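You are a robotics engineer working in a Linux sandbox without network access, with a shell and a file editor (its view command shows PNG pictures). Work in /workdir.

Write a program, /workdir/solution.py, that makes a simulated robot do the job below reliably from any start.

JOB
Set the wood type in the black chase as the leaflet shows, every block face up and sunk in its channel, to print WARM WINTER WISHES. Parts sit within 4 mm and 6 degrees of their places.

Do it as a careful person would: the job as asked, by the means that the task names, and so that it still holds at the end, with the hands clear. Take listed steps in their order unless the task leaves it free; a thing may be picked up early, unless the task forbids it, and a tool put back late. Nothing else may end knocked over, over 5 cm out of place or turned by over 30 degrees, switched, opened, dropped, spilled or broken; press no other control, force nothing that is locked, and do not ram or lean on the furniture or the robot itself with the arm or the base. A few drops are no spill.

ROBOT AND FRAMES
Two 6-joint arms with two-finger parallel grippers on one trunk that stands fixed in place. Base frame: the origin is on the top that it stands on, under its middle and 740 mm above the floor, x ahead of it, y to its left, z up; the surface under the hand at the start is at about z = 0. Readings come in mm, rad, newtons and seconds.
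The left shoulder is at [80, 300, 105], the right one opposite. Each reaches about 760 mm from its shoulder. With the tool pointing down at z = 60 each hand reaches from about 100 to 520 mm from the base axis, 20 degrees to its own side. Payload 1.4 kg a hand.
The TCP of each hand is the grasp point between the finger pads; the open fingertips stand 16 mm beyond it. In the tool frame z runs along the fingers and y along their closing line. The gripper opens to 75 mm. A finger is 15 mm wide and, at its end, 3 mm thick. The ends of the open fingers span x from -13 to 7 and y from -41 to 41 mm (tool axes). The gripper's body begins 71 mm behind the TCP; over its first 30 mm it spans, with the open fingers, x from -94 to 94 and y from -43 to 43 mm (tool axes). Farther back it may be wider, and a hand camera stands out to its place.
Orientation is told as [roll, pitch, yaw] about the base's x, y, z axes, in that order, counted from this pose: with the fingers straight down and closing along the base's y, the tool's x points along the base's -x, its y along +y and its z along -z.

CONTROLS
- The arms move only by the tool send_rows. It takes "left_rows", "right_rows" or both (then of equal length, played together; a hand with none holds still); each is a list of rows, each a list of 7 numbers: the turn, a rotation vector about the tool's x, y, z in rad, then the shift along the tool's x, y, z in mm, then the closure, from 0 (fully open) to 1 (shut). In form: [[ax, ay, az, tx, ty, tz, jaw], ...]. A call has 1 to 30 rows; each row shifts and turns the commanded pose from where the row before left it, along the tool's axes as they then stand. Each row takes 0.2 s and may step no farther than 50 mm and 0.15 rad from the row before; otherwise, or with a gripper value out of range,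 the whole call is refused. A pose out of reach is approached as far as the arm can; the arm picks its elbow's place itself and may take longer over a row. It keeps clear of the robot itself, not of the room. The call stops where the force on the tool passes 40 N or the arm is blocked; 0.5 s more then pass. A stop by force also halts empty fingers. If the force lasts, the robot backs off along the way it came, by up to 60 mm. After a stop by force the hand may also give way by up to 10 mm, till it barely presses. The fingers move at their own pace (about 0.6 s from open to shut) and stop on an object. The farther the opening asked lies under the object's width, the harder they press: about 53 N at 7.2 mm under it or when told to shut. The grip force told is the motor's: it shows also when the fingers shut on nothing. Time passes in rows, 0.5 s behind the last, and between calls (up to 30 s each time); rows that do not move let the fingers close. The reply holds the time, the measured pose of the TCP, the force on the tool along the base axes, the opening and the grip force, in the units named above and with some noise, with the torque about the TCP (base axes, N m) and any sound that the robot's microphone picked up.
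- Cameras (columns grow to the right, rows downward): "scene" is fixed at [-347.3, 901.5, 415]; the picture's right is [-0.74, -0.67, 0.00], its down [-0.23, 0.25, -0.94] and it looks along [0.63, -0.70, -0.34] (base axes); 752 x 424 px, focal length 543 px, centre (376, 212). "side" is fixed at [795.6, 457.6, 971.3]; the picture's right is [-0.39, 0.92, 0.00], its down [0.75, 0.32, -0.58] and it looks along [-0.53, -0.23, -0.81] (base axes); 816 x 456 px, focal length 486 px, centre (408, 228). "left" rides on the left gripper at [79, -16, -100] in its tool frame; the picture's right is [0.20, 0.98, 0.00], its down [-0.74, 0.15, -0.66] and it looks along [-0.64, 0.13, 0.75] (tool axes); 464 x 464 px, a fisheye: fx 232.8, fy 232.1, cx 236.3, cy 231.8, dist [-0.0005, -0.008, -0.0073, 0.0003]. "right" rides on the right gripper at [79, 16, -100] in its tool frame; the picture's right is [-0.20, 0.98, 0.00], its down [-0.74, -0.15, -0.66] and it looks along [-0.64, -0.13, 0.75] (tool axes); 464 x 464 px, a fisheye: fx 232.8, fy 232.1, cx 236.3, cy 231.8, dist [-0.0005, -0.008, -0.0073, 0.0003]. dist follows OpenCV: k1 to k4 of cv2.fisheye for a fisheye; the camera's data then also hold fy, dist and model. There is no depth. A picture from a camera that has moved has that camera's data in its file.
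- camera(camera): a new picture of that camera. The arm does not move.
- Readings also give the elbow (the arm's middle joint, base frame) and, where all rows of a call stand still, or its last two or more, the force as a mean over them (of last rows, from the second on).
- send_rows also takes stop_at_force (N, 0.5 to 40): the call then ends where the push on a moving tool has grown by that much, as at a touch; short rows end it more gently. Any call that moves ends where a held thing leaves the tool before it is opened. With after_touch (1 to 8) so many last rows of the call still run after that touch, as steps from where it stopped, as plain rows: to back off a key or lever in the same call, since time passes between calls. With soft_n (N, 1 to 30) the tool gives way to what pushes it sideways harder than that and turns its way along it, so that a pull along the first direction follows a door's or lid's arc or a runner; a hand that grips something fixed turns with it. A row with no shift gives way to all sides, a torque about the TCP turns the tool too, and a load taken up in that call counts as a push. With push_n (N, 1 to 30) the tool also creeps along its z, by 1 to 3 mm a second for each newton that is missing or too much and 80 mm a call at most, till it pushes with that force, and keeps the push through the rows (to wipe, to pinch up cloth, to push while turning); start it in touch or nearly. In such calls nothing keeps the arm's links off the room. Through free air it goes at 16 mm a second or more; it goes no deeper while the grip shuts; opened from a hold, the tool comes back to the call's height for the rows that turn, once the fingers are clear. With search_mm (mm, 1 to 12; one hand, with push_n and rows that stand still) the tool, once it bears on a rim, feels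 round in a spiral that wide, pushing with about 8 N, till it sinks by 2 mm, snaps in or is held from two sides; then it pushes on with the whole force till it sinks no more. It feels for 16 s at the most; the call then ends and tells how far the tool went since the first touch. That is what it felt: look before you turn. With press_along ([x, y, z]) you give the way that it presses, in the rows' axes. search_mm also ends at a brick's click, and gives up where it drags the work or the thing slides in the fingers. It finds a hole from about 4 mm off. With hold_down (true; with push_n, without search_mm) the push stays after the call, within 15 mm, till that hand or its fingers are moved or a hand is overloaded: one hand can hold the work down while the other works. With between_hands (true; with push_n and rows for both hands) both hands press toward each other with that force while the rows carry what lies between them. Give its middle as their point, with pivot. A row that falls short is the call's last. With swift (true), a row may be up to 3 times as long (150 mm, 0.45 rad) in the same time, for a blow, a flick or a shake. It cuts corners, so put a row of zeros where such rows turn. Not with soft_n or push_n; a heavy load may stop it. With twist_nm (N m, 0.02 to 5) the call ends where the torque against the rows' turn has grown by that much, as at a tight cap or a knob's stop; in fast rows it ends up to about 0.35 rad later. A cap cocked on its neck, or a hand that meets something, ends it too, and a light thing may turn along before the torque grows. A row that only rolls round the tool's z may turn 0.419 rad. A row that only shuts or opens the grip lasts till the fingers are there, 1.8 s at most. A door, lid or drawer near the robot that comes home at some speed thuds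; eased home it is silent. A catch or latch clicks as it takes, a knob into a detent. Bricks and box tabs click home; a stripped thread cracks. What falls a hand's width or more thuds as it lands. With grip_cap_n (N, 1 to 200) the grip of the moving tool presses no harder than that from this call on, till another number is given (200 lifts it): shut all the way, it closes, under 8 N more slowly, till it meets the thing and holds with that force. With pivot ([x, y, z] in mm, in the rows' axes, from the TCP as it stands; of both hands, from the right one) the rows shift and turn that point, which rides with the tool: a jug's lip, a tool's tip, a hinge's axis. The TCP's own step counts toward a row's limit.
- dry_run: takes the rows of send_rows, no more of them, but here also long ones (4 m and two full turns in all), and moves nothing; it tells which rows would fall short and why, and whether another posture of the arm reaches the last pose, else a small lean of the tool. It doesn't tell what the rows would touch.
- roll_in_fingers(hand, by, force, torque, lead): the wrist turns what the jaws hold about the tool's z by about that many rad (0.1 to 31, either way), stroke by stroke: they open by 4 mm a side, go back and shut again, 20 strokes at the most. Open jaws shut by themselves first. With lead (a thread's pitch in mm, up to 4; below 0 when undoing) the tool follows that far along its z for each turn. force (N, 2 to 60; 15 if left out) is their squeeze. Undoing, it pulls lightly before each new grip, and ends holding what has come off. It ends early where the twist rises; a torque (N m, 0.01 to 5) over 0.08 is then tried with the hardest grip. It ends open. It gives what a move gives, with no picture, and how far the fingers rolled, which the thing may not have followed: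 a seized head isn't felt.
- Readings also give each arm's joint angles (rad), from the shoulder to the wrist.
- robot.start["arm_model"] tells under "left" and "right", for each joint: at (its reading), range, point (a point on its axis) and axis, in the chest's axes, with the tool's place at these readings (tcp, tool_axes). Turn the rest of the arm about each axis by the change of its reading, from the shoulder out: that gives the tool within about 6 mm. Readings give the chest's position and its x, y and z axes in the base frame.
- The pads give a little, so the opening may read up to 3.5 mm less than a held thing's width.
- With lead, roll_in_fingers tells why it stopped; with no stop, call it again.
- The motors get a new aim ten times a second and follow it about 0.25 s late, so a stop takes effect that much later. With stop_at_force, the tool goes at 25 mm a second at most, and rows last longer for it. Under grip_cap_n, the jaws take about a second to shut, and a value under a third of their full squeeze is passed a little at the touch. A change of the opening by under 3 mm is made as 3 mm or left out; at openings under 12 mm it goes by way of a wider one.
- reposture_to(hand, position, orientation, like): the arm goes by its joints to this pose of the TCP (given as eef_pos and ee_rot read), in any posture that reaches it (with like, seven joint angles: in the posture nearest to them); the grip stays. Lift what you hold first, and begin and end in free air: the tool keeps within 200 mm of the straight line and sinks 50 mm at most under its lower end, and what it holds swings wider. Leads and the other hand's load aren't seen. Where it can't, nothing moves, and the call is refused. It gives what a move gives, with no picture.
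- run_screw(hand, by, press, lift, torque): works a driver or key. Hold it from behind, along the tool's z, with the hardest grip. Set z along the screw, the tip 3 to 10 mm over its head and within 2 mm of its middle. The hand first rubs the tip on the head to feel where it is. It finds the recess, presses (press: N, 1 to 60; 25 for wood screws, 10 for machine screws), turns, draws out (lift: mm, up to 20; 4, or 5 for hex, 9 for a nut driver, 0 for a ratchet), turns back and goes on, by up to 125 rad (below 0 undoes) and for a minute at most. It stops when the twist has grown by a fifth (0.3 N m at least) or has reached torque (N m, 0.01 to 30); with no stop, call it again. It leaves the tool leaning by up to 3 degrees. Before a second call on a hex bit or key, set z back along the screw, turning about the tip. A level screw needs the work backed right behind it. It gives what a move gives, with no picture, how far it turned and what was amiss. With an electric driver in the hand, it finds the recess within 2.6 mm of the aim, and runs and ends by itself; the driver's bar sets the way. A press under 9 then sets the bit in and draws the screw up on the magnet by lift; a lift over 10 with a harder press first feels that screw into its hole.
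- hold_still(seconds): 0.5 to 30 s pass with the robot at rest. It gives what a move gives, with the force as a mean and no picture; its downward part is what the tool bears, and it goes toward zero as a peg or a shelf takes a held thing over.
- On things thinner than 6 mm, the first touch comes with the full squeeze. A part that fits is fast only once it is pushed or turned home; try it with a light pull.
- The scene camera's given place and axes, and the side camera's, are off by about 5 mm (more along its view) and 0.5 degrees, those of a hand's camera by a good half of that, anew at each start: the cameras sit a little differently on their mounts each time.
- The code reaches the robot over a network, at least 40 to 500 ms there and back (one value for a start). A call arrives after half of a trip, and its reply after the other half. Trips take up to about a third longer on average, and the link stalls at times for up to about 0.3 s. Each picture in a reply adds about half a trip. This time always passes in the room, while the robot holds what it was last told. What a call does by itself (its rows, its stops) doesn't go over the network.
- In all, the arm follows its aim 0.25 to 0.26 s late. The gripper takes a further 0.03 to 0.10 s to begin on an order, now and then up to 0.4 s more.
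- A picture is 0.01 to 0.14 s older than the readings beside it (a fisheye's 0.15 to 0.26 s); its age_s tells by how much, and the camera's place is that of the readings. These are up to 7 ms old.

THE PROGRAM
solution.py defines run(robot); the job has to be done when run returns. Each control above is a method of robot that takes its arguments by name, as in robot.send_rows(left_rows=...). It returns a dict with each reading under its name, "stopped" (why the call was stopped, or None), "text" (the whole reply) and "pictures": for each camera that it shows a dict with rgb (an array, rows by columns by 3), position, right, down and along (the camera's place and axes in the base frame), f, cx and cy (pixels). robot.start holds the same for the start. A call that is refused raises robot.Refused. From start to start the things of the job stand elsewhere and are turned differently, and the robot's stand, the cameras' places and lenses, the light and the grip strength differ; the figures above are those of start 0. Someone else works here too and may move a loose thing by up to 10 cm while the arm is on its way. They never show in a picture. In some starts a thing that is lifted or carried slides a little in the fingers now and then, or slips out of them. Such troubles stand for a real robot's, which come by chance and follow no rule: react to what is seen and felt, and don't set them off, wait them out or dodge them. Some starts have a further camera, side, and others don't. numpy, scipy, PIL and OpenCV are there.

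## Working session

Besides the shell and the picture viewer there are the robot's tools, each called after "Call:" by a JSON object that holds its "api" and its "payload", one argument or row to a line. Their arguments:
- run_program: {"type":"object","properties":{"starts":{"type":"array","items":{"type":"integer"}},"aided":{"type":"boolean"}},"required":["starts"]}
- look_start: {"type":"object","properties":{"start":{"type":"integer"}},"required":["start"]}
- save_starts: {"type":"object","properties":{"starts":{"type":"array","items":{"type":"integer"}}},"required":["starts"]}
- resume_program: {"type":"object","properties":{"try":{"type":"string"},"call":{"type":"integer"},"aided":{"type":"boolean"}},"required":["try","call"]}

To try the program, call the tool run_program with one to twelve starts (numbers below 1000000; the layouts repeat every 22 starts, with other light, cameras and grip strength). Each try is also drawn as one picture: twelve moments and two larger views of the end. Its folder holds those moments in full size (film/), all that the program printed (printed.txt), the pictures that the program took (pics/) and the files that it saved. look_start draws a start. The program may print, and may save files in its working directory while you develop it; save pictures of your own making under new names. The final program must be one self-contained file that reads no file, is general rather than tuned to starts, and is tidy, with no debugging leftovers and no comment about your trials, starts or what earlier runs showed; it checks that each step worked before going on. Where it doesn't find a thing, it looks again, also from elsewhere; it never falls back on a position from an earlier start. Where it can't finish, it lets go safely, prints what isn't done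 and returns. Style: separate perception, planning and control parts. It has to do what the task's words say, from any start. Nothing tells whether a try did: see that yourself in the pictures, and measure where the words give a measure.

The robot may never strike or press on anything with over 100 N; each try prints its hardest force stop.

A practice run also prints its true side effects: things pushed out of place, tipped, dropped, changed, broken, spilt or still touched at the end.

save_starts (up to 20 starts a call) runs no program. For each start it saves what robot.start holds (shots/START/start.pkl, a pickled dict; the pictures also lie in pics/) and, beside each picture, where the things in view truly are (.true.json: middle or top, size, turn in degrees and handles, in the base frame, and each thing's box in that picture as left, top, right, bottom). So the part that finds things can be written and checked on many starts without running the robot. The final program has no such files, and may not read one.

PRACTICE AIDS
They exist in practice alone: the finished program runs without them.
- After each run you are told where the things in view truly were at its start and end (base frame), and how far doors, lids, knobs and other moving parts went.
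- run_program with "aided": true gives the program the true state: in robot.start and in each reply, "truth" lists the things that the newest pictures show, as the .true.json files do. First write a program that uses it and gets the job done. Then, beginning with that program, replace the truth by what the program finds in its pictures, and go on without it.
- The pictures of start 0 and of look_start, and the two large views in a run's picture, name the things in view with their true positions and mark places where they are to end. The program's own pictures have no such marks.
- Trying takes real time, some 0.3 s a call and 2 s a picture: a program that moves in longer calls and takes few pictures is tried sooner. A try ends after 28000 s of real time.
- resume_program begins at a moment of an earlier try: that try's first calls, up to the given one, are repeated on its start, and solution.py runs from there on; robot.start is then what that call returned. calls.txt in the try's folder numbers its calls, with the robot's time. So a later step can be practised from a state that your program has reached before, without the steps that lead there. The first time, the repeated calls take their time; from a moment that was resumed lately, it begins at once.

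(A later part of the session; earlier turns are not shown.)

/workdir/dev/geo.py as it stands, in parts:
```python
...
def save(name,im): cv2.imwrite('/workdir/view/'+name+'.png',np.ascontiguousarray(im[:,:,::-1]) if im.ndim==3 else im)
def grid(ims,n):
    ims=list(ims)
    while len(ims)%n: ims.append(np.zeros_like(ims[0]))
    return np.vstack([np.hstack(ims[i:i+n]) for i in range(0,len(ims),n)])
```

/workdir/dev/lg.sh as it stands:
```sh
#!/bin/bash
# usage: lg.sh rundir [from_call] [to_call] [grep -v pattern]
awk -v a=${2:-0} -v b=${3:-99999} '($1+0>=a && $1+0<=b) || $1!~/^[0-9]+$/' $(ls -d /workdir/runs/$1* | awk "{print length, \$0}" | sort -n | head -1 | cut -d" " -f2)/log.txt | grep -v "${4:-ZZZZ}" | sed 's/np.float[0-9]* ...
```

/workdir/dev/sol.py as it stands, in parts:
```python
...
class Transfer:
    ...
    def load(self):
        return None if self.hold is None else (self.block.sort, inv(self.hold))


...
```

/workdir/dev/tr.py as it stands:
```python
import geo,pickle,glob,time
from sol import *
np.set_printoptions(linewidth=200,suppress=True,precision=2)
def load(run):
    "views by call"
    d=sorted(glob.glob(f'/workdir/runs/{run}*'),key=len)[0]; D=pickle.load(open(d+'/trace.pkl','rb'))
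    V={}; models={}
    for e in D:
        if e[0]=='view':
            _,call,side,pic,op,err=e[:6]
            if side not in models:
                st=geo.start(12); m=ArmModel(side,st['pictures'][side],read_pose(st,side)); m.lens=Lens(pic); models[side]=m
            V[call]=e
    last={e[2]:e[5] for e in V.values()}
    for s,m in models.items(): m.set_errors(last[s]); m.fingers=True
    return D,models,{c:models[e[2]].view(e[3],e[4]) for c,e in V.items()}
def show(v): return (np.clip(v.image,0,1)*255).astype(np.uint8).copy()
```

Call:
{"api": "run_program", "payload": {
  "starts": [44,36,29,46,50,62,45,52],
  "aided": true
}}

```text
start 44: the program ran to its end; ended at 1252 s after 922 calls; force stops 0; side effects: none; picture: runs/025_start44/film.png
truly, at the start (base frame, mm): diamond border block middle [473.0, 450.0, 12.0], turned 95.0 degrees; diamond border block middle [554.0, -57.0, 12.0], turned -165.0 degrees; star block middle [79.0, 70.0, 12.0], turned 171.0 degrees; letter w block middle [216.0, -87.0, 12.0], turned 107.0 degrees; letter a block middle [159.0, -198.0, 12.0], turned 152.0 degrees; letter r block middle [353.0, 381.0, 12.0], turned -140.0 degrees; letter m block middle [155.0, 391.0, 12.0], turned 106.0 degrees; star block middle [301.0, 32.0, 12.0], turned 167.0 degrees; letter w block middle [437.0, 632.0, 12.0], turned 71.0 degrees; letter i block middle [156.0, 11.0, 12.0], turned 41.0 degrees; letter n block middle [404.0, -95.0, 12.0], turned -114.0 degrees; letter t block middle [134.0, -107.0, 12.0], turned 67.0 degrees; letter e block middle [262.0, 366.0, 12.0], turned -81.0 degrees; letter r block middle [299.0, 481.0, 12.0], turned 14.0 degrees; letter w block middle [188.0, 458.0, 12.0], turned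 35.0 degrees; letter i block middle [269.0, 635.0, 12.0], turned 7.0 degrees
truly, at the end (base frame, mm): diamond border block middle [437.0, 220.0, 15.0], turned 90.0 degrees; diamond border block middle [233.0, 219.0, 15.0], turned -90.0 degrees; star block middle [391.0, 305.0, 15.0], turned 90.0 degrees; letter w block middle [336.0, 151.0, 15.0], turned -90.0 degrees; letter a block middle [391.0, 205.0, 15.0], turned -90.0 degrees; letter r block middle [391.0, 238.0, 15.0], turned -90.0 degrees; letter m block middle [391.0, 273.0, 15.0], turned -90.0 degrees; star block middle [390.0, 135.0, 15.0], turned 90.0 degrees; letter w block middle [279.0, 158.0, 15.0], turned -90.0 degrees; letter i block middle [334.0, 181.0, 15.0], turned 90.0 degrees; letter n block middle [335.0, 206.0, 15.0], turned -90.0 degrees; letter t block middle [336.0, 241.0, 15.0], turned -90.0 degrees; letter e block middle [336.0, 268.0, 15.0], turned -90.0 degrees; letter r block middle [335.0, 296.0, 15.0], turned -90.0 degrees; letter w block middle [390.0, 168.0, 15.0], turned -90.0 degrees; letter i block middle [280.0, 187.0, 15.0], turned 90.0 degrees
near border: the block does not go in; trying again
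The form is set.

start 36: the program ran to its end; ended at 1361 s after 932 calls; force stops 0; side effects: none; picture: runs/025_start36/film.png
truly, at the start (base frame, mm): diamond border block middle [419.0, 464.0, 12.0], turned -93.0 degrees; diamond border block middle [515.0, -97.0, 12.0], turned -51.0 degrees; star block middle [250.0, -135.0, 12.0], turned 70.0 degrees; letter w block middle [447.0, 41.0, 12.0], turned -140.0 degrees; letter a block middle [343.0, -199.0, 12.0], turned -171.0 degrees; letter r block middle [340.0, 544.0, 12.0], turned 143.0 degrees; letter m block middle [65.0, 478.0, 12.0], turned 136.0 degrees; star block middle [417.0, -198.0, 12.0], turned 17.0 degrees; letter w block middle [279.0, 409.0, 12.0], turned -28.0 degrees; letter i block middle [137.0, -112.0, 12.0], turned 77.0 degrees; letter n block middle [222.0, -62.0, 12.0], turned -12.0 degrees; letter t block middle [222.0, 59.0, 12.0], turned 77.0 degrees; letter e block middle [184.0, 488.0, 12.0], turned 23.0 degrees; letter r block middle [146.0, 294.0, 12.0], turned -114.0 degrees; letter w block middle [135.0, 683.0, 12.0], turned -32.0 degrees; letter i block middle [516.0, 618.0, 12.0], turned 148.0 degrees
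truly, at the end (base frame, mm): diamond border block middle [437.0, 220.0, 15.0], turned -90.0 degrees; diamond border block middle [233.0, 220.0, 15.0], turned -90.0 degrees; star block middle [390.0, 135.0, 15.0], turned 90.0 degrees; letter w block middle [279.0, 158.0, 15.0], turned -90.0 degrees; letter a block middle [390.0, 205.0, 15.0], turned -90.0 degrees; letter r block middle [390.0, 238.0, 15.0], turned -90.0 degrees; letter m block middle [391.0, 273.0, 15.0], turned -90.0 degrees; star block middle [390.0, 305.0, 15.0], turned 90.0 degrees; letter w block middle [390.0, 168.0, 15.0], turned -90.0 degrees; letter i block middle [334.0, 181.0, 15.0], turned -90.0 degrees; letter n block middle [335.0, 206.0, 15.0], turned -90.0 degrees; letter t block middle [335.0, 241.0, 15.0], turned -90.0 degrees; letter e block middle [335.0, 268.0, 15.0], turned -90.0 degrees; letter r block middle [335.0, 296.0, 15.0], turned -90.0 degrees; letter w block middle [335.0, 151.0, 15.0], turned -90.0 degrees; letter i block middle [279.0, 188.0, 15.0], turned -90.0 degrees
I of WINTER: the block does not sit in its place; trying again
I of WINTER: the left arm stopped short: stopped in row 2 (left hand): the held thing left the tool; the commanded pose is now the measured one; trying again
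The form is set.

start 29: the program ran to its end; ended at 1192 s after 877 calls; force stops 0; side effects: none; picture: runs/025_start29/film.png
truly, at the start (base frame, mm): diamond border block middle [499.0, 513.0, 12.0], turned -3.0 degrees; diamond border block middle [296.0, 41.0, 12.0], turned -5.0 degrees; star block middle [255.0, 362.0, 12.0], turned 87.0 degrees; letter w block middle [295.0, -260.0, 12.0], turned -38.0 degrees; letter a block middle [225.0, -67.0, 12.0], turned 162.0 degrees; letter r block middle [411.0, 644.0, 12.0], turned 67.0 degrees; letter m block middle [193.0, 382.0, 12.0], turned 91.0 degrees; star block middle [460.0, 72.0, 12.0], turned 124.0 degrees; letter w block middle [256.0, 481.0, 12.0], turned -176.0 degrees; letter i block middle [519.0, -201.0, 12.0], turned -61.0 degrees; letter n block middle [104.0, -62.0, 12.0], turned -88.0 degrees; letter t block middle [290.0, -40.0, 12.0], turned 119.0 degrees; letter e block middle [122.0, 532.0, 12.0], turned 179.0 degrees; letter r block middle [318.0, 446.0, 12.0], turned 94.0 degrees; letter w block middle [358.0, 514.0, 12.0], turned 114.0 degrees; letter i block middle [180.0, 476.0, 12.0], turned 65.0 degrees
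truly, at the end (base frame, mm): diamond border block middle [233.0, 219.0, 15.0], turned -90.0 degrees; diamond border block middle [437.0, 221.0, 15.0], turned 90.0 degrees; star block middle [390.0, 135.0, 15.0], turned -90.0 degrees; letter w block middle [279.0, 158.0, 15.0], turned -90.0 degrees; letter a block middle [390.0, 205.0, 15.0], turned -90.0 degrees; letter r block middle [335.0, 296.0, 15.0], turned -90.0 degrees; letter m block middle [391.0, 273.0, 15.0], turned -90.0 degrees; star block middle [390.0, 305.0, 15.0], turned -90.0 degrees; letter w block middle [335.0, 151.0, 15.0], turned -90.0 degrees; letter i block middle [279.0, 188.0, 15.0], turned 90.0 degrees; letter n block middle [335.0, 206.0, 15.0], turned -90.0 degrees; letter t block middle [335.0, 241.0, 15.0], turned -90.0 degrees; letter e block middle [335.0, 268.0, 15.0], turned -90.0 degrees; letter r block middle [390.0, 238.0, 15.0], turned -90.0 degrees; letter w block middle [391.0, 168.0, 15.0], turned -90.0 degrees; letter i block middle [335.0, 181.0, 15.0], turned -90.0 degrees
The form is set.

start 46: the program ran to its end; ended at 1085 s after 734 calls; force stops 0; side effects: none; picture: runs/025_start46/film.png
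truly, at the start (base frame, mm): diamond border block middle [441.0, 146.0, 12.0], turned -95.0 degrees; diamond border block middle [442.0, -314.0, 12.0], turned -88.0 degrees; star block middle [216.0, -359.0, 12.0], turned -124.0 degrees; letter w block middle [522.0, -382.0, 12.0], turned -61.0 degrees; letter a block middle [327.0, -322.0, 12.0], turned 50.0 degrees; letter r block middle [358.0, 355.0, 12.0], turned -155.0 degrees; letter m block middle [327.0, 280.0, 12.0], turned -74.0 degrees; star block middle [211.0, -236.0, 12.0], turned 69.0 degrees; letter w block middle [343.0, 110.0, 12.0], turned -32.0 degrees; letter i block middle [364.0, -456.0, 12.0], turned 172.0 degrees; letter n block middle [267.0, -417.0, 12.0], turned 26.0 degrees; letter t block middle [143.0, -160.0, 12.0], turned 163.0 degrees; letter e block middle [82.0, -118.0, 12.0], turned 10.0 degrees; letter r block middle [68.0, 125.0, 12.0], turned 141.0 degrees; letter w block middle [226.0, 125.0, 12.0], turned -172.0 degrees; letter i block middle [151.0, 35.0, 12.0], turned 99.0 degrees
truly, at the end (base frame, mm): diamond border block middle [232.0, -81.0, 15.0], turned -90.0 degrees; diamond border block middle [437.0, -79.0, 15.0], turned -90.0 degrees; star block middle [390.0, 5.0, 15.0], turned -90.0 degrees; letter w block middle [279.0, -142.0, 15.0], turned -90.0 degrees; letter a block middle [390.0, -95.0, 15.0], turned -90.0 degrees; letter r block middle [334.0, -4.0, 15.0], turned -90.0 degrees; letter m block middle [391.0, -27.0, 15.0], turned -90.0 degrees; star block middle [391.0, -165.0, 15.0], turned 90.0 degrees; letter w block middle [335.0, -149.0, 15.0], turned -90.0 degrees; letter i block middle [335.0, -119.0, 15.0], turned -90.0 degrees;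 letter n block middle [335.0, -94.0, 15.0], turned -90.0 degrees; letter t block middle [335.0, -59.0, 15.0], turned -90.0 degrees; letter e block middle [279.0, -36.0, 15.0], turned -90.0 degrees; letter r block middle [391.0, -62.0, 15.0], turned -90.0 degrees; letter w block middle [390.0, -132.0, 15.0], turned -90.0 degrees; letter i block middle [280.0, -112.0, 15.0], turned 90.0 degrees
The form is set.

start 50: the program ran to its end; ended at 1218 s after 826 calls; force stops 0; side effects: none; picture: runs/025_start50/film.png
truly, at the start (base frame, mm): diamond border block middle [418.0, 514.0, 12.0], turned -78.0 degrees; diamond border block middle [413.0, -182.0, 12.0], turned 113.0 degrees; star block middle [166.0, -86.0, 12.0], turned 134.0 degrees; letter w block middle [232.0, -156.0, 12.0], turned 115.0 degrees; letter a block middle [105.0, 23.0, 12.0], turned 174.0 degrees; letter r block middle [152.0, 295.0, 12.0], turned 120.0 degrees; letter m block middle [57.0, 517.0, 12.0], turned 142.0 degrees; star block middle [324.0, -177.0, 12.0], turned 23.0 degrees; letter w block middle [217.0, 474.0, 12.0], turned -15.0 degrees; letter i block middle [392.0, -27.0, 12.0], turned -51.0 degrees; letter n block middle [117.0, 114.0, 12.0], turned -38.0 degrees; letter t block middle [246.0, 51.0, 12.0], turned 117.0 degrees; letter e block middle [307.0, 461.0, 12.0], turned -14.0 degrees; letter r block middle [305.0, 521.0, 12.0], turned -103.0 degrees; letter w block middle [275.0, 374.0, 12.0], turned -178.0 degrees; letter i block middle [331.0, 589.0, 12.0], turned 118.0 degrees
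truly, at the end (base frame, mm): diamond border block middle [437.0, 219.0, 15.0], turned 90.0 degrees; diamond border block middle [232.0, 220.0, 15.0], turned 90.0 degrees; star block middle [390.0, 135.0, 15.0], turned 90.0 degrees; letter w block middle [279.0, 158.0, 15.0], turned -90.0 degrees; letter a block middle [391.0, 205.0, 15.0], turned -90.0 degrees; letter r block middle [335.0, 296.0, 15.0], turned -90.0 degrees; letter m block middle [391.0, 273.0, 15.0], turned -90.0 degrees; star block middle [390.0, 305.0, 15.0], turned -90.0 degrees; letter w block middle [390.0, 168.0, 15.0], turned -90.0 degrees; letter i block middle [280.0, 188.0, 15.0], turned -90.0 degrees; letter n block middle [335.0, 206.0, 15.0], turned -90.0 degrees; letter t block middle [336.0, 241.0, 15.0], turned -90.0 degrees; letter e block middle [335.0, 268.0, 15.0], turned -90.0 degrees; letter r block middle [391.0, 238.0, 15.0], turned -90.0 degrees; letter w block middle [335.0, 151.0, 15.0], turned -90.0 degrees; letter i block middle [335.0, 181.0, 15.0], turned 90.0 degrees
far border: the block does not go in; trying again
The form is set.

start 62: the program ran to its end; ended at 1185 s after 804 calls; force stops 0; side effects: none; picture: runs/025_start62/film.png
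truly, at the start (base frame, mm): diamond border block middle [461.0, 397.0, 12.0], turned -101.0 degrees; diamond border block middle [421.0, -306.0, 12.0], turned -14.0 degrees; star block middle [105.0, 2.0, 12.0], turned -45.0 degrees; letter w block middle [105.0, 113.0, 12.0], turned 132.0 degrees; letter a block middle [449.0, -121.0, 12.0], turned -62.0 degrees; letter r block middle [300.0, 291.0, 12.0], turned 0.0 degrees; letter m block middle [303.0, 507.0, 12.0], turned -8.0 degrees; star block middle [241.0, -43.0, 12.0], turned -158.0 degrees; letter w block middle [581.0, 387.0, 12.0], turned 101.0 degrees; letter i block middle [209.0, -201.0, 12.0], turned 107.0 degrees; letter n block middle [373.0, -108.0, 12.0], turned -178.0 degrees; letter t block middle [180.0, -129.0, 12.0], turned 160.0 degrees; letter e block middle [125.0, 238.0, 12.0], turned 128.0 degrees; letter r block middle [350.0, 416.0, 12.0], turned -41.0 degrees; letter w block middle [236.0, 420.0, 12.0], turned 24.0 degrees; letter i block middle [219.0, 540.0, 12.0], turned -149.0 degrees
truly, at the end (base frame, mm): diamond border block middle [438.0, 120.0, 15.0], turned 90.0 degrees; diamond border block middle [233.0, 120.0, 15.0], turned 90.0 degrees; star block middle [390.0, 35.0, 15.0], turned -90.0 degrees; letter w block middle [335.0, 51.0, 15.0], turned -90.0 degrees; letter a block middle [390.0, 105.0, 15.0], turned -90.0 degrees; letter r block middle [390.0, 138.0, 15.0], turned -90.0 degrees; letter m block middle [391.0, 173.0, 15.0], turned -90.0 degrees; star block middle [390.0, 205.0, 15.0], turned -90.0 degrees; letter w block middle [279.0, 58.0, 15.0], turned -90.0 degrees; letter i block middle [335.0, 81.0, 15.0], turned 90.0 degrees; letter n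 block middle [335.0, 106.0, 15.0], turned -90.0 degrees; letter t block middle [335.0, 141.0, 15.0], turned -90.0 degrees; letter e block middle [279.0, 164.0, 15.0], turned -90.0 degrees; letter r block middle [335.0, 196.0, 15.0], turned -90.0 degrees; letter w block middle [390.0, 68.0, 15.0], turned -90.0 degrees; letter i block middle [280.0, 88.0, 15.0], turned 90.0 degrees
The form is set.

start 45: the program ran to its end; ended at 1049 s after 759 calls; force stops 0; side effects: none; picture: runs/025_start45/film.png
truly, at the start (base frame, mm): diamond border block middle [543.0, 380.0, 12.0], turned 179.0 degrees; diamond border block middle [399.0, -280.0, 12.0], turned -57.0 degrees; star block middle [298.0, -277.0, 12.0], turned 35.0 degrees; letter w block middle [355.0, -65.0, 12.0], turned 114.0 degrees; letter a block middle [233.0, -182.0, 12.0], turned 38.0 degrees; letter r block middle [284.0, 448.0, 12.0], turned 153.0 degrees; letter m block middle [203.0, 404.0, 12.0], turned 4.0 degrees; star block middle [451.0, -107.0, 12.0], turned -67.0 degrees; letter w block middle [347.0, 360.0, 12.0], turned -98.0 degrees; letter i block middle [108.0, -167.0, 12.0], turned -178.0 degrees; letter n block middle [34.0, -109.0, 12.0], turned -107.0 degrees; letter t block middle [447.0, -32.0, 12.0], turned -148.0 degrees; letter e block middle [429.0, 333.0, 12.0], turned -61.0 degrees; letter r block middle [319.0, 506.0, 12.0], turned 116.0 degrees; letter w block middle [477.0, 474.0, 12.0], turned -73.0 degrees; letter i block middle [398.0, 489.0, 12.0], turned 57.0 degrees
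truly, at the end (base frame, mm): diamond border block middle [437.0, 119.0, 15.0], turned 90.0 degrees; diamond border block middle [233.0, 119.0, 15.0], turned 90.0 degrees; star block middle [390.0, 35.0, 15.0], turned 90.0 degrees; letter w block middle [280.0, 58.0, 15.0], turned -90.0 degrees; letter a block middle [390.0, 105.0, 15.0], turned -90.0 degrees; letter r block middle [390.0, 138.0, 15.0], turned -90.0 degrees; letter m block middle [390.0, 173.0, 15.0], turned -90.0 degrees; star block middle [390.0, 205.0, 15.0], turned 90.0 degrees; letter w block middle [390.0, 68.0, 15.0], turned -90.0 degrees; letter i block middle [279.0, 88.0, 15.0], turned 90.0 degrees; letter n block middle [335.0, 106.0, 15.0], turned -90.0 degrees; letter t block middle [334.0, 141.0, 15.0], turned -90.0 degrees; letter e block middle [335.0, 168.0, 15.0], turned -90.0 degrees; letter r block middle [335.0, 196.0, 15.0], turned -90.0 degrees; letter w block middle [334.0, 51.0, 15.0], turned -90.0 degrees; letter i block middle [335.0, 81.0, 15.0], turned -90.0 degrees
The form is set.

start 52: the program ran to its end; ended at 1469 s after 894 calls; force stops 0; side effects: none; picture: runs/025_start52/film.png
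truly, at the start (base frame, mm): diamond border block middle [446.0, 99.0, 12.0], turned -85.0 degrees; diamond border block middle [497.0, -523.0, 12.0], turned -162.0 degrees; star block middle [166.0, -271.0, 12.0], turned -49.0 degrees; letter w block middle [82.0, -421.0, 12.0], turned -170.0 degrees; letter a block middle [199.0, -457.0, 12.0], turned 156.0 degrees; letter r block middle [266.0, -11.0, 12.0], turned -15.0 degrees; letter m block middle [532.0, 95.0, 12.0], turned 29.0 degrees; star block middle [269.0, -598.0, 12.0], turned -51.0 degrees; letter w block middle [331.0, 48.0, 12.0], turned -114.0 degrees; letter i block middle [201.0, -346.0, 12.0], turned -26.0 degrees; letter n block middle [312.0, -460.0, 12.0], turned 32.0 degrees; letter t block middle [429.0, -432.0, 12.0], turned 163.0 degrees; letter e block middle [213.0, 59.0, 12.0], turned 15.0 degrees; letter r block middle [262.0, 165.0, 12.0], turned 116.0 degrees; letter w block middle [81.0, -163.0, 12.0], turned 116.0 degrees; letter i block middle [82.0, -106.0, 12.0], turned -104.0 degrees
truly, at the end (base frame, mm): diamond border block middle [233.0, -181.0, 15.0], turned -90.0 degrees; diamond border block middle [437.0, -181.0, 15.0], turned -90.0 degrees; star block middle [390.0, -95.0, 15.0], turned -90.0 degrees; letter w block middle [335.0, -249.0, 15.0], turned -90.0 degrees; letter a block middle [390.0, -195.0, 15.0], turned -90.0 degrees; letter r block middle [391.0, -162.0, 15.0], turned -90.0 degrees; letter m block middle [391.0, -127.0, 15.0], turned -90.0 degrees; star block middle [390.0, -265.0, 15.0], turned -90.0 degrees; letter w block middle [391.0, -232.0, 15.0], turned -90.0 degrees; letter i block middle [280.0, -212.0, 15.0], turned -90.0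 degrees; letter n block middle [336.0, -194.0, 15.0], turned -90.0 degrees; letter t block middle [336.0, -159.0, 15.0], turned -90.0 degrees; letter e block middle [280.0, -136.0, 15.0], turned -90.0 degrees; letter r block middle [335.0, -104.0, 15.0], turned -90.0 degrees; letter w block middle [280.0, -242.0, 15.0], turned -90.0 degrees; letter i block middle [335.0, -219.0, 15.0], turned -90.0 degrees
W of WINTER: no free way leads there; trying again
The form is set.
```

View /workdir/runs/025_start36/film.png

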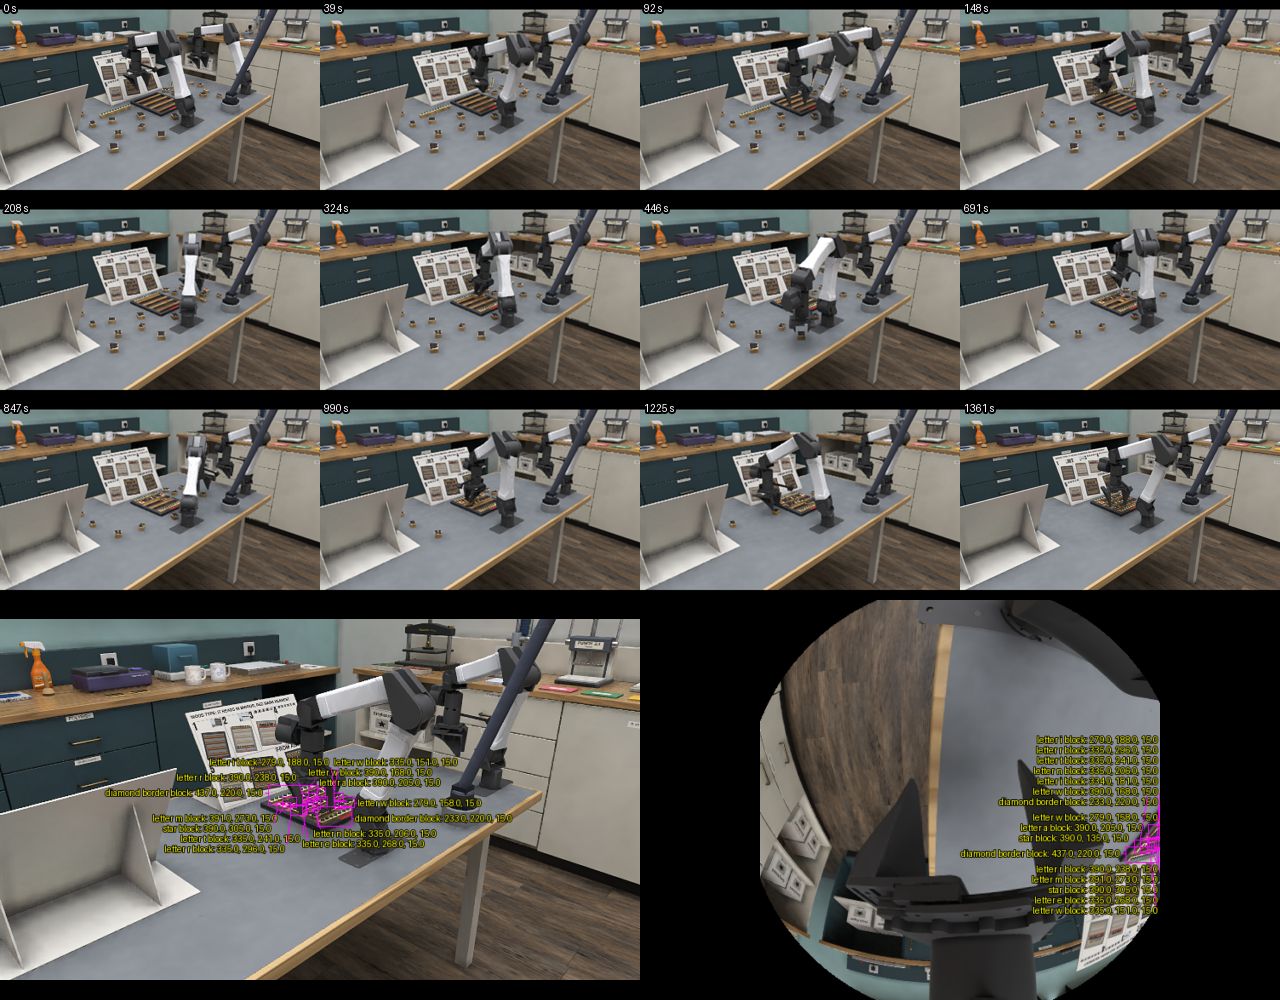

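```bash
cd /workdir/dev; for s in 44 36 29 46 50 62 45 52; do echo "== $s"; W=160 ./lg.sh 025_start$s 0 9999 | grep "SETBACK\|LOSE\|STOP\|DRY\|HUNT\|ANEW\|END\|MISTAKEN\|FALLEN\|PROOF " | cut -c1-130; done
```

```text
== 44
 83 155.8 MISTAKEN R (378.3 569.9 11.5 | 0.0 0.0 13.1)
 178 293.2 SETBACK <run_path>.Jammed: the block does not go in
 920 1248.8 PROOF True
 922 1252.0 END cpu 114 pics 116
== 36
 43 65.5 MISTAKEN I (381.9 38.3 11.5 | 0.0 0.0 -24.2)
 442 642.5 LOSE I (343.7 178.4 15.2 | 0.0 0.0 -90.9)
 442 642.5 SETBACK <run_path>.Setback: the block does not sit in its place
 444 645.3 HUNT [346. 175. 22.] missing I
 456 660.6 FALLEN ('I', '(343.8 194.8 11.9 | 59.2 -87.6 -148.8)') cpu 3.1
 463 698.4 STOP stopped in row 2 (left hand): the held thing left the tool; the commanded pose is now the measured one time_s: 698
 463 698.4 SETBACK <run_path>.Setback: the left arm stopped short: stopped in row 2 (left hand): the held thing left the tool; the
 465 701.8 LOSE I (343.8 194.8 11.9 | 59.2 -87.6 -148.8)
 466 703.2 HUNT [346. 195. 22.] missing I
 478 715.9 FALLEN ('I', '(344.6 199.3 11.6 | -87.9 87.9 -2.0)') cpu 3.0
 495 766.3 LOSE I (342.2 474.5 11.5 | 0.0 0.0 89.9)
 495 766.3 HUNT [342. 475. 22.] missing I
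 930 1357.4 PROOF True
 932 1360.5 END cpu 250 pics 122
== 29
 84 149.5 LOSE M (203.0 376.7 11.5 | 0.0 0.0 89.6)
 87 153.7 MISTAKEN A (374.3 498.9 11.5 | 0.0 0.0 -67.2)
 874 1188.5 PROOF True
 877 1192.3 END cpu 103 pics 107
== 46
 85 163.5 LOSE = (443.3 145.5 11.5 | 0.0 0.0 -95.7)
 732 1080.3 PROOF True
 734 1085.2 END cpu 100 pics 96
== 50
 92 178.6 SETBACK <run_path>.Jammed: the block does not go in
 309 490.9 LOSE S (291.1 -62.5 11.5 | 0.0 0.0 22.3)
 824 1214.3 PROOF True
 826 1217.7 END cpu 111 pics 103
== 62
 802 1180.8 PROOF True
 804 1185.4 END cpu 131 pics 106
== 45
 757 1045.2 PROOF True
 759 1049.2 END cpu 93 pics 98
== 52
 351 597.9 DRY right hand would fall short: row 11, 12 (row 11: the arm would meet the robot's body; short by 5.0 mm and 0.0 rad; 
 352 597.9 DRY right hand would fall short: row 11, 12 (row 11: the arm would meet the robot's body; short by 5.0 mm and 0.0 rad; 
 353 597.9 DRY right hand would fall short: row 11, 12 (row 11: the arm would meet the robot's body; short by 5.0 mm and 0.0 rad; 
 354 597.9 DRY right hand would fall short: row 11, 12 (row 11: the arm would meet the robot's body; short by 5.0 mm and 0.0 rad; 
 354 597.9 SETBACK <run_path>.Blocked: no free way leads there
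 892 1463.1 PROOF True
 894 1468.8 END cpu 203 pics 116
```

```bash
cd /workdir/dev; W=150 ./lg.sh 025_start44 150 215 "study\|TEXT\|open\|sight"; echo; W=150 ./lg.sh 025_start50 66 94 "study\|TEXT\|open\|sight"; echo;  W=150 ./lg.sh 025_start36 415 443 "study\|TEXT"
```

```text
 150 250.7 mv r 1 [218. 181. 57.] err [-0.9 -1. -4.3] [ 2 5 5 -2 -2 2] F [0.1, 0.8, -2.4] w 15.8 T
 151 252.0 mv r 3 [217. 180. 45.] err [-1.6 -1.9 -0.8] [ 1 -3 7 4 4 -5] F [0.4, 1.4, 1.0] w 15.8 T
 152 256.8 mv r 20 [218. 169. 41.] err [-3. -1.2 5.1] [ 3 -18 12 1 4 4] F [-4.8, -5.6, 0.3] w 15.8 T
 154 259.2 mv r 4 [219. 165. 56.] err [ 1.1 -4. -8.2] [-4 9 13 1 0 -8] F [-2.0, -2.9, -1.8] w 15.8 T
 156 261.0 mv r 4 [221. 174. 61.] err [ 0.4 -1.7 -3. ] [-1 8 -4 8 -2 0] F [1.2, 1.6, 0.0] w 15.8 
 157 261.0 held = True (-0.2 0.2 0.2 | 0.0 -0.1 0.2) nominal (-0.4 -0.6 4.6 | 0.0 -0.1 -0.3)
 157 261.0 chase ((0.01), (0.59), '(0.5 -0.7 1.7 | 0.2 0.1 -0.1)')
 159 265.0 mv r 3 [218. 179. 56.] err [-0.5 -2.1 -3.3] [ 0 4 3 5 -2 3] F [2.4, 6.3, -0.1] w 15.8 
 161 266.7 mv r 1 [218. 181. 59.] err [-0.8 -1. -1.5] [ 1 1 2 3 1 -5] F [1.2, 2.9, -0.3] w 15.8 T
 162 268.1 mv r 3 [217. 179. 45.] err [-1.7 -2.4 -1.3] [ 3 -3 8 4 -4 2] F [1.6, 1.0, 1.2] w 15.8 T
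 163 272.9 mv r 20 [218. 170. 41.] err [-2.7 -0.7 4.9] [ 3 -10 -2 11 4 4] F [-4.1, -7.2, -0.2] w 15.8 T
 165 275.3 mv r 4 [220. 167. 63.] err [ 1.6 -2.6 -0.9] [-5 6 -8 15 1 -7] F [-2.5, -5.8, -2.5] w 15.8 T
 167 277.1 mv r 4 [220. 173. 62.] err [-0.6 -2.4 -1.3] [-1 1 2 8 1 0] F [0.3, -1.1, -0.2] w 15.8 
 168 277.1 held = True (-0.2 0.1 0.1 | 0.0 -0.0 0.1) nominal (-0.6 -0.5 4.7 | 0.1 -0.1 -0.3)
 168 277.1 chase ((0.0), (0.59), '(0.2 0.0 1.5 | 0.1 0.1 -0.0)')
 170 281.2 mv r 3 [218. 179. 56.] err [-0.9 -2.3 -2.9] [ 1 -1 11 -1 -2 1] F [1.8, 6.7, 0.2] w 15.8 
 172 283.0 mv r 1 [219. 178. 56.] err [-0.1 -3.9 -4. ] [-2 1 10 5 0 2] F [-1.4, -4.2, -2.2] w 15.8 T
 174 284.7 mv r 1 [218. 182. 58.] err [-1.6 -1.4 -2.8] [ 2 4 2 6 2 -2] F [-0.7, -5.8, -1.3] w 15.8 T
 175 286.1 mv r 3 [220. 179. 44.] err [ 0.7 -2.9 -1.6] [-2 -3 9 1 -3 4] F [0.7, 2.6, 1.1] w 15.8 T
 176 290.9 mv r 20 [219. 171. 41.] err [-2.7 0.2 5.2] [ 6 -11 0 6 -2 4] F [-3.5, -6.5, 0.2] w 15.8 T
 178 293.2 mv r 4 [221. 168. 59.] err [ 2.4 -3. -4.8] [-7 11 -2 8 4 -6] F [-3.2, -4.7, -2.2] w 15.8 T
 178 293.2 SETBACK <run_path>.Jammed: the block does not go in
 179 294.4 mv r 2 [221. 166. 61.] err [-0.4 -1.4 -3.9] [ 0 2 10 -4 1 -4] F [-1.5, -4.5, -2.3] w 15.8 T
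 180 295.1 anchor right [ 2. -8. 19. -8. -0. -1.]
 182 298.5 mv r 9 [193. 50. 61.] err [ 1. -0.8 -2.3] [ 1 5 2 -2 -10 1] F [1.7, 3.8, 0.2] w 15.8 
 183 298.5 held = True (-0.1 0.1 -0.1 | 0.0 0.1 0.1) nominal (-0.6 -0.4 4.5 | 0.1 0.0 -0.2)
 185 303.2 mv r 5 [193. 49. 25.] err [ 0.4 -1.9 -1.4] [-1 0 5 0 -4 1] F [-0.1, 0.5, 2.7] w 15.8 
 186 304.4 mv r 2 [193. 50. 24.] err [ 0.3 -0.7 1.2] [-3 -2 -2 6 2 0] F [-0.9, -1.3, 1.5] w 15.8 T
 188 307.1 mv r 5 [197. 46. 56.] err [-0.1 0.3 -1.2] [ 1 1 3 -5 -1 3] F [-4.1, -3.0, -3.2] w 28.9 T
 189 308.9 PLAN near border ('left', 'set', (0.0), '(156.2 87.1 11.5 | 0.0 0.0 134.9)', '->', '(219.4 227.2 15.2 | 0.0 0.0 92.1)', 'grip', '(-1.0 0.0 
 191 314.2 mv r 19 [ 215. -353. 86.] err [ 2. -0.9 -0. ] [-2 6 -4 -5 -1 2] F [3.0, 0.7, 1.2] w 75.0 
 193 317.6 mv l 12 [157. 85. 56.] err [ 0.4 -0.9 -0.2] [-2 5 -4 0 3 -4] F [-0.7, 3.6, 0.0] w 74.9 
 197 321.2 mv l 3 [157. 85. 46.] err [ 0.1 -0.3 0.2] [-1 -2 1 -2 1 0] F [-0.3, 0.9, 0.9] w 34.9 
 199 322.8 mv l 4 [158. 85. 27.] err [ 0.2 -0.6 0.3] [-1 -1 -1 -1 1 0] F [0.1, 0.3, 1.9] w 34.9 
 202 325.8 mv l 6 [158. 85. 64.] err [ 0.8 -0.5 -2. ] [ 3 8 0 -5 -3 5] F [1.1, -0.4, -2.6] w 15.8 
 204 328.6 mv l 9 [218. 226. 67.] err [-1.1 -0.5 0.4] [-3 -5 2 1 -3 -4] F [2.4, -2.3, -0.1] w 15.8 
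 205 328.6 held = True (0.7 -0.3 0.0 | 0.0 -0.1 -0.2) nominal (0.7 -0.3 0.1 | 0.0 -0.1 -0.2)
 205 328.6 chase ((0.0), (0.73), '(1.3 0.5 0.1 | 0.1 -0.0 0.2)')
 207 330.9 mv l 3 [224. 232. 59.] err [ 0.8 -0.3 -3.5] [ 1 -2 14 -20 0 4] F [-2.0, 0.9, 0.1] w 15.8 
 209 332.6 mv l 1 [223. 232. 62.] err [ 0.4 -0. -2.1] [ 4 5 4 -9 -2 -4] F [-1.6, -0.4, -1.7] w 15.8 T
 210 334.0 mv l 3 [224. 231. 48.] err [ 1.2 -1.1 -1.6] [ -3 2 3 -11 2 -3] F [0.2, 0.9, 1.4] w 15.8 T
 211 338.8 mv l 20 [220. 224. 34.] err [-0.2 2.4 1. ] [ 4 1 -3 11 5 4] F [3.6, 0.8, 1.1] w 15.8 T
 212 339.7 mv l 1 [221. 225. 34.] err [ 0.4 -0.8 0.6] [-4 0 -2 0 1 0] F [1.5, -1.8, 1.7] w 15.8 T
 214 342.7 mv l 5 [222. 225. 56.] err [-1. 0.5 -0.8] [ 4 -6 6 -2 -5 2] F [-0.8, -0.4, -2.4] w 28.9 T

 66 137.6 mv l 1 [429. 226. 60.] err [-2.5 0.3 -1.8] [-1 -1 7 3 -2 2] F [-3.9, 1.8, -1.4] w 15.9 T
 67 139.1 mv l 3 [429. 227. 47.] err [-1.2 0.8 0.9] [ 1 2 -7 14 0 -6] F [0.3, -1.0, 1.9] w 15.9 T
 68 144.1 mv l 20 [429. 214. 39.] err [-2.3 -1. 6. ] [ -5 -17 0 12 2 -4] F [-5.1, 1.0, 1.3] w 15.9 T
 70 146.6 mv l 4 [428. 214. 60.] err [-1.6 -0.5 -3.1] [ 0 -1 13 -9 -6 1] F [-0.2, -1.7, -2.5] w 15.9 T
 72 148.7 mv l 4 [430. 219. 63.] err [-1.5 -0.6 -0.1] [ 0 -1 2 4 -6 3] F [-4.7, 1.3, -1.2] w 15.9 
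 73 148.7 held = True (-0.0 -0.0 0.0 | -0.0 -0.0 0.1) nominal (0.6 0.3 3.4 | -0.1 0.0 -0.3)
 73 148.7 chase ((0.02), (0.66), '(-0.2 1.8 0.1 | -0.0 0.1 0.2)')
 75 151.9 mv l 3 [427. 228. 57.] err [-2.2 -0.2 -1.8] [-3 5 -1 9 0 -4] F [1.2, 0.9, 1.2] w 15.9 
 77 153.9 mv l 1 [429. 229. 58.] err [-1.6 0.9 -1.5] [-1 1 5 2 3 3] F [4.4, -2.1, -0.8] w 15.9 T
 78 155.4 mv l 3 [429. 229. 46.] err [-1. 0.4 -0.3] [ 2 1 -2 6 -3 -3] F [0.2, -0.6, 1.7] w 15.9 T
 79 160.3 mv l 20 [429. 217. 39.] err [-2.5 -0.3 5.7] [ -3 -16 0 13 1 -1] F [-5.3, 1.2, 0.7] w 15.9 T
 81 162.9 mv l 4 [428. 217. 60.] err [-1. 0.3 -3.1] [-1 3 8 -5 1 3] F [-0.3, -0.4, -2.7] w 15.9 T
 83 164.9 mv l 4 [431. 220. 64.] err [-0.5 -2.2 0.4] [-6 -1 0 -1 0 -4] F [-1.5, -1.4, -2.2] w 15.9 
 84 164.9 held = True (-0.0 -0.0 0.0 | -0.0 -0.2 0.0) nominal (0.6 0.3 3.4 | -0.1 -0.1 -0.3)
 84 164.9 chase ((0.01), (0.7), '(0.0 -0.5 0.7 | -0.2 0.1 0.1)')
 86 167.7 mv l 3 [428. 227. 56.] err [-2.2 -0.7 -3.8] [-3 9 1 5 -3 -3] F [0.3, 0.0, 0.2] w 15.9 
 88 169.6 mv l 1 [428. 229. 59.] err [-2.2 1. -2. ] [ 0 -1 8 0 0 2] F [3.1, -1.7, -1.2] w 15.9 T
 89 171.1 mv l 3 [428. 228. 46.] err [-1.3 -0.4 0. ] [-4 0 0 4 4 -6] F [-0.5, 0.2, 1.3] w 15.9 T
 90 176.1 mv l 20 [428. 217. 39.] err [-3.8 -0.4 5.5] [ -6 -21 9 10 3 -1] F [-6.3, 1.7, 1.6] w 15.9 T
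 92 178.6 mv l 4 [427. 216. 60.] err [-1.1 -0.3 -3.2] [ 1 -2 14 -11 -7 7] F [0.0, -0.1, -2.8] w 15.9 T
 92 178.6 SETBACK <run_path>.Jammed: the block does not go in
 93 179.9 mv l 2 [426. 217. 62.] err [-0.7 0.6 -2.1] [ 1 0 9 -7 0 -1] F [1.4, -1.1, -2.6] w 15.9 T
 94 180.8 anchor left [ -4. 12. 16. -12. 4. -5.]

 415 607.5 mv l 30 [ 140. -113. 59.] err [ 0.3 -0.8 2.3] [ 1 0 -10 7 -1 3] F [-0.9, 5.7, -1.6] w 74.9 
 416 607.5 sight I ((0.113), (1.0), '(-0.7 1.6 2.7 | 0.2 -2.9 0.4)')
 416 607.5 sight I ((0.111), (1.0), '(0.1 -0.0 -0.0 | -0.0 -1.5 -0.1)')
 417 609.5 open 52.0 51.8
 419 611.0 mv l 3 [ 141. -109. 49.] err [-1.4 0.2 0.2] [-3 2 -3 5 -1 -2] F [0.5, -5.6, 0.8] w 51.8 
 421 612.7 mv l 4 [ 142. -111. 31.] err [0.3 0.6 0.8] [ 2 0 -3 5 -2 -6] F [0.6, 0.0, 1.3] w 51.8 
 422 613.8 open 0 32.9
 424 615.7 mv l 6 [ 141. -110. 67.] err [-0.2 0.6 -0.4] [ 0 -2 5 -3 -1 0] F [-0.4, 0.3, -3.1] w 32.9 
 426 619.4 mv l 13 [343. 182. 69.] err [ 0.5 -0.4 0.9] [-4 2 -6 4 6 -4] F [2.9, -2.1, 1.6] w 32.9 
 427 619.4 sight I None
 427 619.4 sight I None
 427 619.4 sight I ((0.174), (0.93), '(2.0 -0.1 -1.6 | 0.7 8.6 0.3)')
 427 619.4 sight I ((0.276), (0.96), '(0.4 0.1 1.3 | -0.1 -4.0 0.2)')
 427 619.4 held I True (-1.6 -0.1 -10.1 | 0.8 31.9 0.5) nominal (-0.9 -0.1 -10.3 | 0.8 31.9 0.5)
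 427 619.4 chase ((0.01), (0.55), '(2.0 0.2 -0.3 | -0.2 0.2 0.1)')
 429 622.6 mv l 3 [345. 203. 66.] err [-0.4 0.6 0.2] [ 0 -6 5 -5 3 -4] F [-0.9, -0.2, 1.4] w 32.9 
 430 624.0 mv l 3 [345. 203. 54.] err [-0.6 0.6 1. ] [ 0 -6 2 1 3 -1] F [0.0, -0.5, 1.0] w 32.9 T
 431 627.4 mv l 13 [344. 202. 41.] err [-1.4 -0.7 1. ] [-4 -2 -2 8 3 -4] F [4.0, 0.7, 0.0] w 32.9 T
 432 629.2 mv l 5 [344. 194. 41.] err [-1.1 1.5 0.5] [-3 -9 4 2 14 -1] F [4.1, -0.7, 0.0] w 32.9 T
 433 630.4 open 46.0 45.8
 434 632.0 mv l 5 [343. 206. 57.] err [-0.5 -0.5 -0.2] [-2 -6 8 -9 1 -9] F [0.1, -1.4, -2.3] w 45.8 T
 435 633.2 open 75.0 74.9
 436 633.2 chase ((0.05), (0.45), '(0.3 -1.6 -0.1 | -0.5 0.3 0.0)')
 436 633.2 sight I None
 436 633.2 sight I None
 436 633.2 sight I None
 436 633.2 sight I None
 438 637.5 mv l 9 [371. 109. 107.] err [-1.4 -0.9 4.9] [ -5 -13 -3 5 3 -6] F [0.3, 1.7, -1.3] w 74.9 
 439 637.5 chase ((0.08), (0.28), '(-0.2 0.5 0.2 | 0.0 -0.1 -0.1)')
 439 637.5 sight I None
 439 637.5 sight I None
 439 637.5 sight I None
 439 637.5 sight I None
 441 642.5 mv l 15 [368. 31. 114.] err [-2.1 -1.3 1.1] [-7 -6 5 -3 1 -7] F [-3.3, 3.6, -3.1] w 74.9 
 442 642.5 chase ((0.18), (0.36), '(-0.6 -0.9 0.7 | -0.1 0.1 -0.2)')
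 442 642.5 sight I None
 442 642.5 sight I None
 442 642.5 sight I None
 442 642.5 sight I None
 442 642.5 LOSE I (343.7 178.4 15.2 | 0.0 0.0 -90.9)
 442 642.5 SETBACK <run_path>.Setback: the block does not sit in its place
 443 644.5 mv l 2 [368. 31. 114.] err [-0. -0.1 -0. ] [0 0 0 0 0 0] F [-3.2, 2.8, -0.8] w 74.9 T
```

```bash
cd /workdir/dev; cat > a5.py <<'EOF'
import tr,sys,geo
from sol import *
def _p(T): return "(%.1f %.1f %.1f | %.1f %.1f %.1f)" % (*T[:3, 3], *np.degrees(Rotation.from_matrix(T[:3, :3]).as_euler("xyz")))
ims=[]
for run,calls,name in (('025_start44',(146,157,168,205),'border'),('025_start50',(62,63,64,73,84),'border'),('025_start36',(427,),'letter i')):
    D,M,V=tr.load(run)
    for c in calls:
        ch=[d for d in D if d[0]=='chase' and d[1]==c and d[2] is not None]; bl=[d for d in D if d[0]=='block' and d[1]==c and d[3] is not None]
        v=[d for d in D if d[0]=='view' and d[1]==c]
        if not ch or not bl: continue
        print(run,c,[_p(inv(ch[-1][2])@b[3]) for b in bl])
        for t in v[0][6]:
            if name in t['name'] and t['centre'][2]>20: print('    true',{k:t[k] for k in t if k not in('name','box','size')})
        ims.append(tr.show(V[c]))
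geo.save('a',geo.grid([cv2.resize(i[100:400,80:380],None,fx=1.5,fy=1.5) for i in ims],3))
EOF
python3 a5.py; W=150 ./lg.sh 025_start44 140 150 "study\|TEXT\|open\|sight" | head; W=150 ./lg.sh 025_start50 52 66 "study\|TEXT\|open\|sight" | tail -12; grep -n '"="' ../src/*.py | cut -c1-160 | head
```

```text
025_start44 146 ['(-99.0 -2.2 34.9 | -0.5 0.4 89.1)', '(-99.5 -2.7 35.3 | 2.3 0.4 89.1)', '(-99.6 -2.7 35.2 | 2.5 0.4 89.1)', '(-99.6 -2.7 35.3 | 2.4 0.4 89.1)']
    true {'centre': [237.0, 219.0, 50.0], 'yaw': -91.0, 'tilt': 1, 'foot_top_z': [37.0, 62.0]}
025_start44 157 ['(-102.9 -2.4 30.9 | -0.1 0.7 90.2)', '(-103.5 -2.9 31.2 | 3.0 0.7 90.1)', '(-103.6 -3.2 31.4 | 3.6 0.8 90.1)', '(-103.7 -3.3 31.4 | 3.6 0.8 90.1)']
    true {'centre': [233.0, 218.0, 46.0], 'yaw': -90.0, 'tilt': 1, 'foot_top_z': [33.0, 59.0]}
025_start44 168 ['(-103.5 -3.4 32.7 | 0.1 0.7 90.0)', '(-104.2 -3.8 33.1 | 3.4 0.7 90.0)', '(-104.3 -4.1 33.3 | 3.8 0.8 89.9)', '(-104.2 -3.8 33.1 | 3.4 0.7 90.0)']
    true {'centre': [232.0, 217.0, 48.0], 'yaw': -90.0, 'tilt': 1, 'foot_top_z': [35.0, 61.0]}
025_start44 205 ['(-104.7 -0.0 36.1 | 0.1 0.2 89.6)', '(-105.3 0.0 36.2 | 4.3 0.1 89.6)']
    true {'centre': [231.0, 220.0, 51.0], 'yaw': -90.0, 'tilt': 0, 'foot_top_z': [39.0, 63.0]}
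025_start50 73 ['(101.2 -3.2 35.7 | -0.2 -0.2 -90.4)', '(100.5 -3.1 35.8 | -4.5 -0.2 -90.4)']
    true {'centre': [436.0, 216.0, 51.0], 'yaw': 89.0, 'tilt': 0, 'foot_top_z': [39.0, 63.0]}
025_start50 84 ['(102.2 -2.0 35.8 | 0.3 0.1 -90.1)', '(101.5 -1.9 35.9 | -3.9 0.2 -90.1)']
    true {'centre': [437.0, 218.0, 51.0], 'yaw': 90.0, 'tilt': 0, 'foot_top_z': [39.0, 62.0]}
025_start36 427 ['(-1.1 -37.8 25.2 | 1.2 32.4 -89.5)', '(-1.1 -39.1 36.8 | 0.4 -14.5 -90.4)']
    true {'centre': [334.0, 182.0, 51.0], 'yaw': 90.0, 'tilt': 0, 'foot_top_z': [39.0, 63.0]}
 143 240.2 mv r 6 [499. -54. 55.] err [ -2.4 -1.5 -10.5] [ 0 11 18 -6 1 0] F [-4.7, -2.6, -2.5] w 15.8 
 145 244.9 mv r 17 [223. 174. 64.] err [ 1.4 -0.7 -0.9] [-2 2 0 0 -3 -1] F [-2.5, -6.5, -2.1] w 15.8 
 146 244.9 held = True (-0.3 -0.8 1.3 | 0.0 0.0 -0.6) nominal (-0.2 -0.8 4.4 | 0.0 0.0 -0.6)
 146 244.9 chase ((0.01), (0.58), '(-1.3 0.4 1.5 | 0.1 0.2 0.2)')
 148 248.9 mv r 3 [218. 180. 53.] err [-0.8 -1.9 -6.4] [ 0 10 3 3 1 3] F [2.0, 6.4, 0.3] w 15.8 
 150 250.7 mv r 1 [218. 181. 57.] err [-0.9 -1. -4.3] [ 2 5 5 -2 -2 2] F [0.1, 0.8, -2.4] w 15.8 T
 53 119.2 mv l 4 [404. 518. 26.] err [-1.2 -0.2 -1. ] [ 1 -5 12 -9 0 4] F [1.7, 0.0, 0.5] w 35.1 
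 56 122.9 mv l 6 [401. 517. 58.] err [-1.9 -0.8 -4.9] [ 1 11 3 3 0 0] F [0.5, -0.2, -2.8] w 15.9 
 59 131.0 mv l 30 [430. 220. 61.] err [-1.6 -1.3 -1.7] [-4 -1 8 -4 -3 -1] F [2.8, -0.2, -0.9] w 15.9 
 60 131.0 held = True (0.0 0.4 0.1 | -0.0 0.0 -0.4) nominal (0.6 0.4 3.3 | -0.0 0.0 -0.4)
 60 131.0 chase ((0.07), (0.71), '(0.5 -0.7 -0.0 | -0.1 0.0 -0.3)')
 62 133.7 mv l 3 [426. 226. 52.] err [-3.4 -0.1 -7.1] [-4 13 10 -2 1 -5] F [2.8, 0.1, -0.6] w 15.9 
 64 135.7 mv l 1 [428. 228. 60.] err [-3.2 1.7 -2.1] [ 0 -1 9 5 3 0] F [0.1, -0.8, -3.4] w 15.9 T
 66 137.6 mv l 1 [429. 226. 60.] err [-2.5 0.3 -1.8] [-1 -1 7 3 -2 2] F [-3.9, 1.8, -1.4] w 15.9 T
../src/b_facts.py:16:STEPS = (((102.5, 96.6, "="), (-102.5, 96.6, "=")),
../src/b_glyphs.py:3:    "=": (190, GREEN, [np.add(((-7.20, 0), (0, 6.40), (7.20, 0), (0, -6.40)), (17.00 * k, 0)) for k in range(-5, 6)]),
../src/d_fit.py:70:        self.is_border = name == "="
../src/g_search.py:181:            groups.append([(SORTS["="], count_diamonds(plan.view, pose)[0])])
../src/k_job.py:129:        reach = 70 if SORTS["="] in bench.missing() else 40
```

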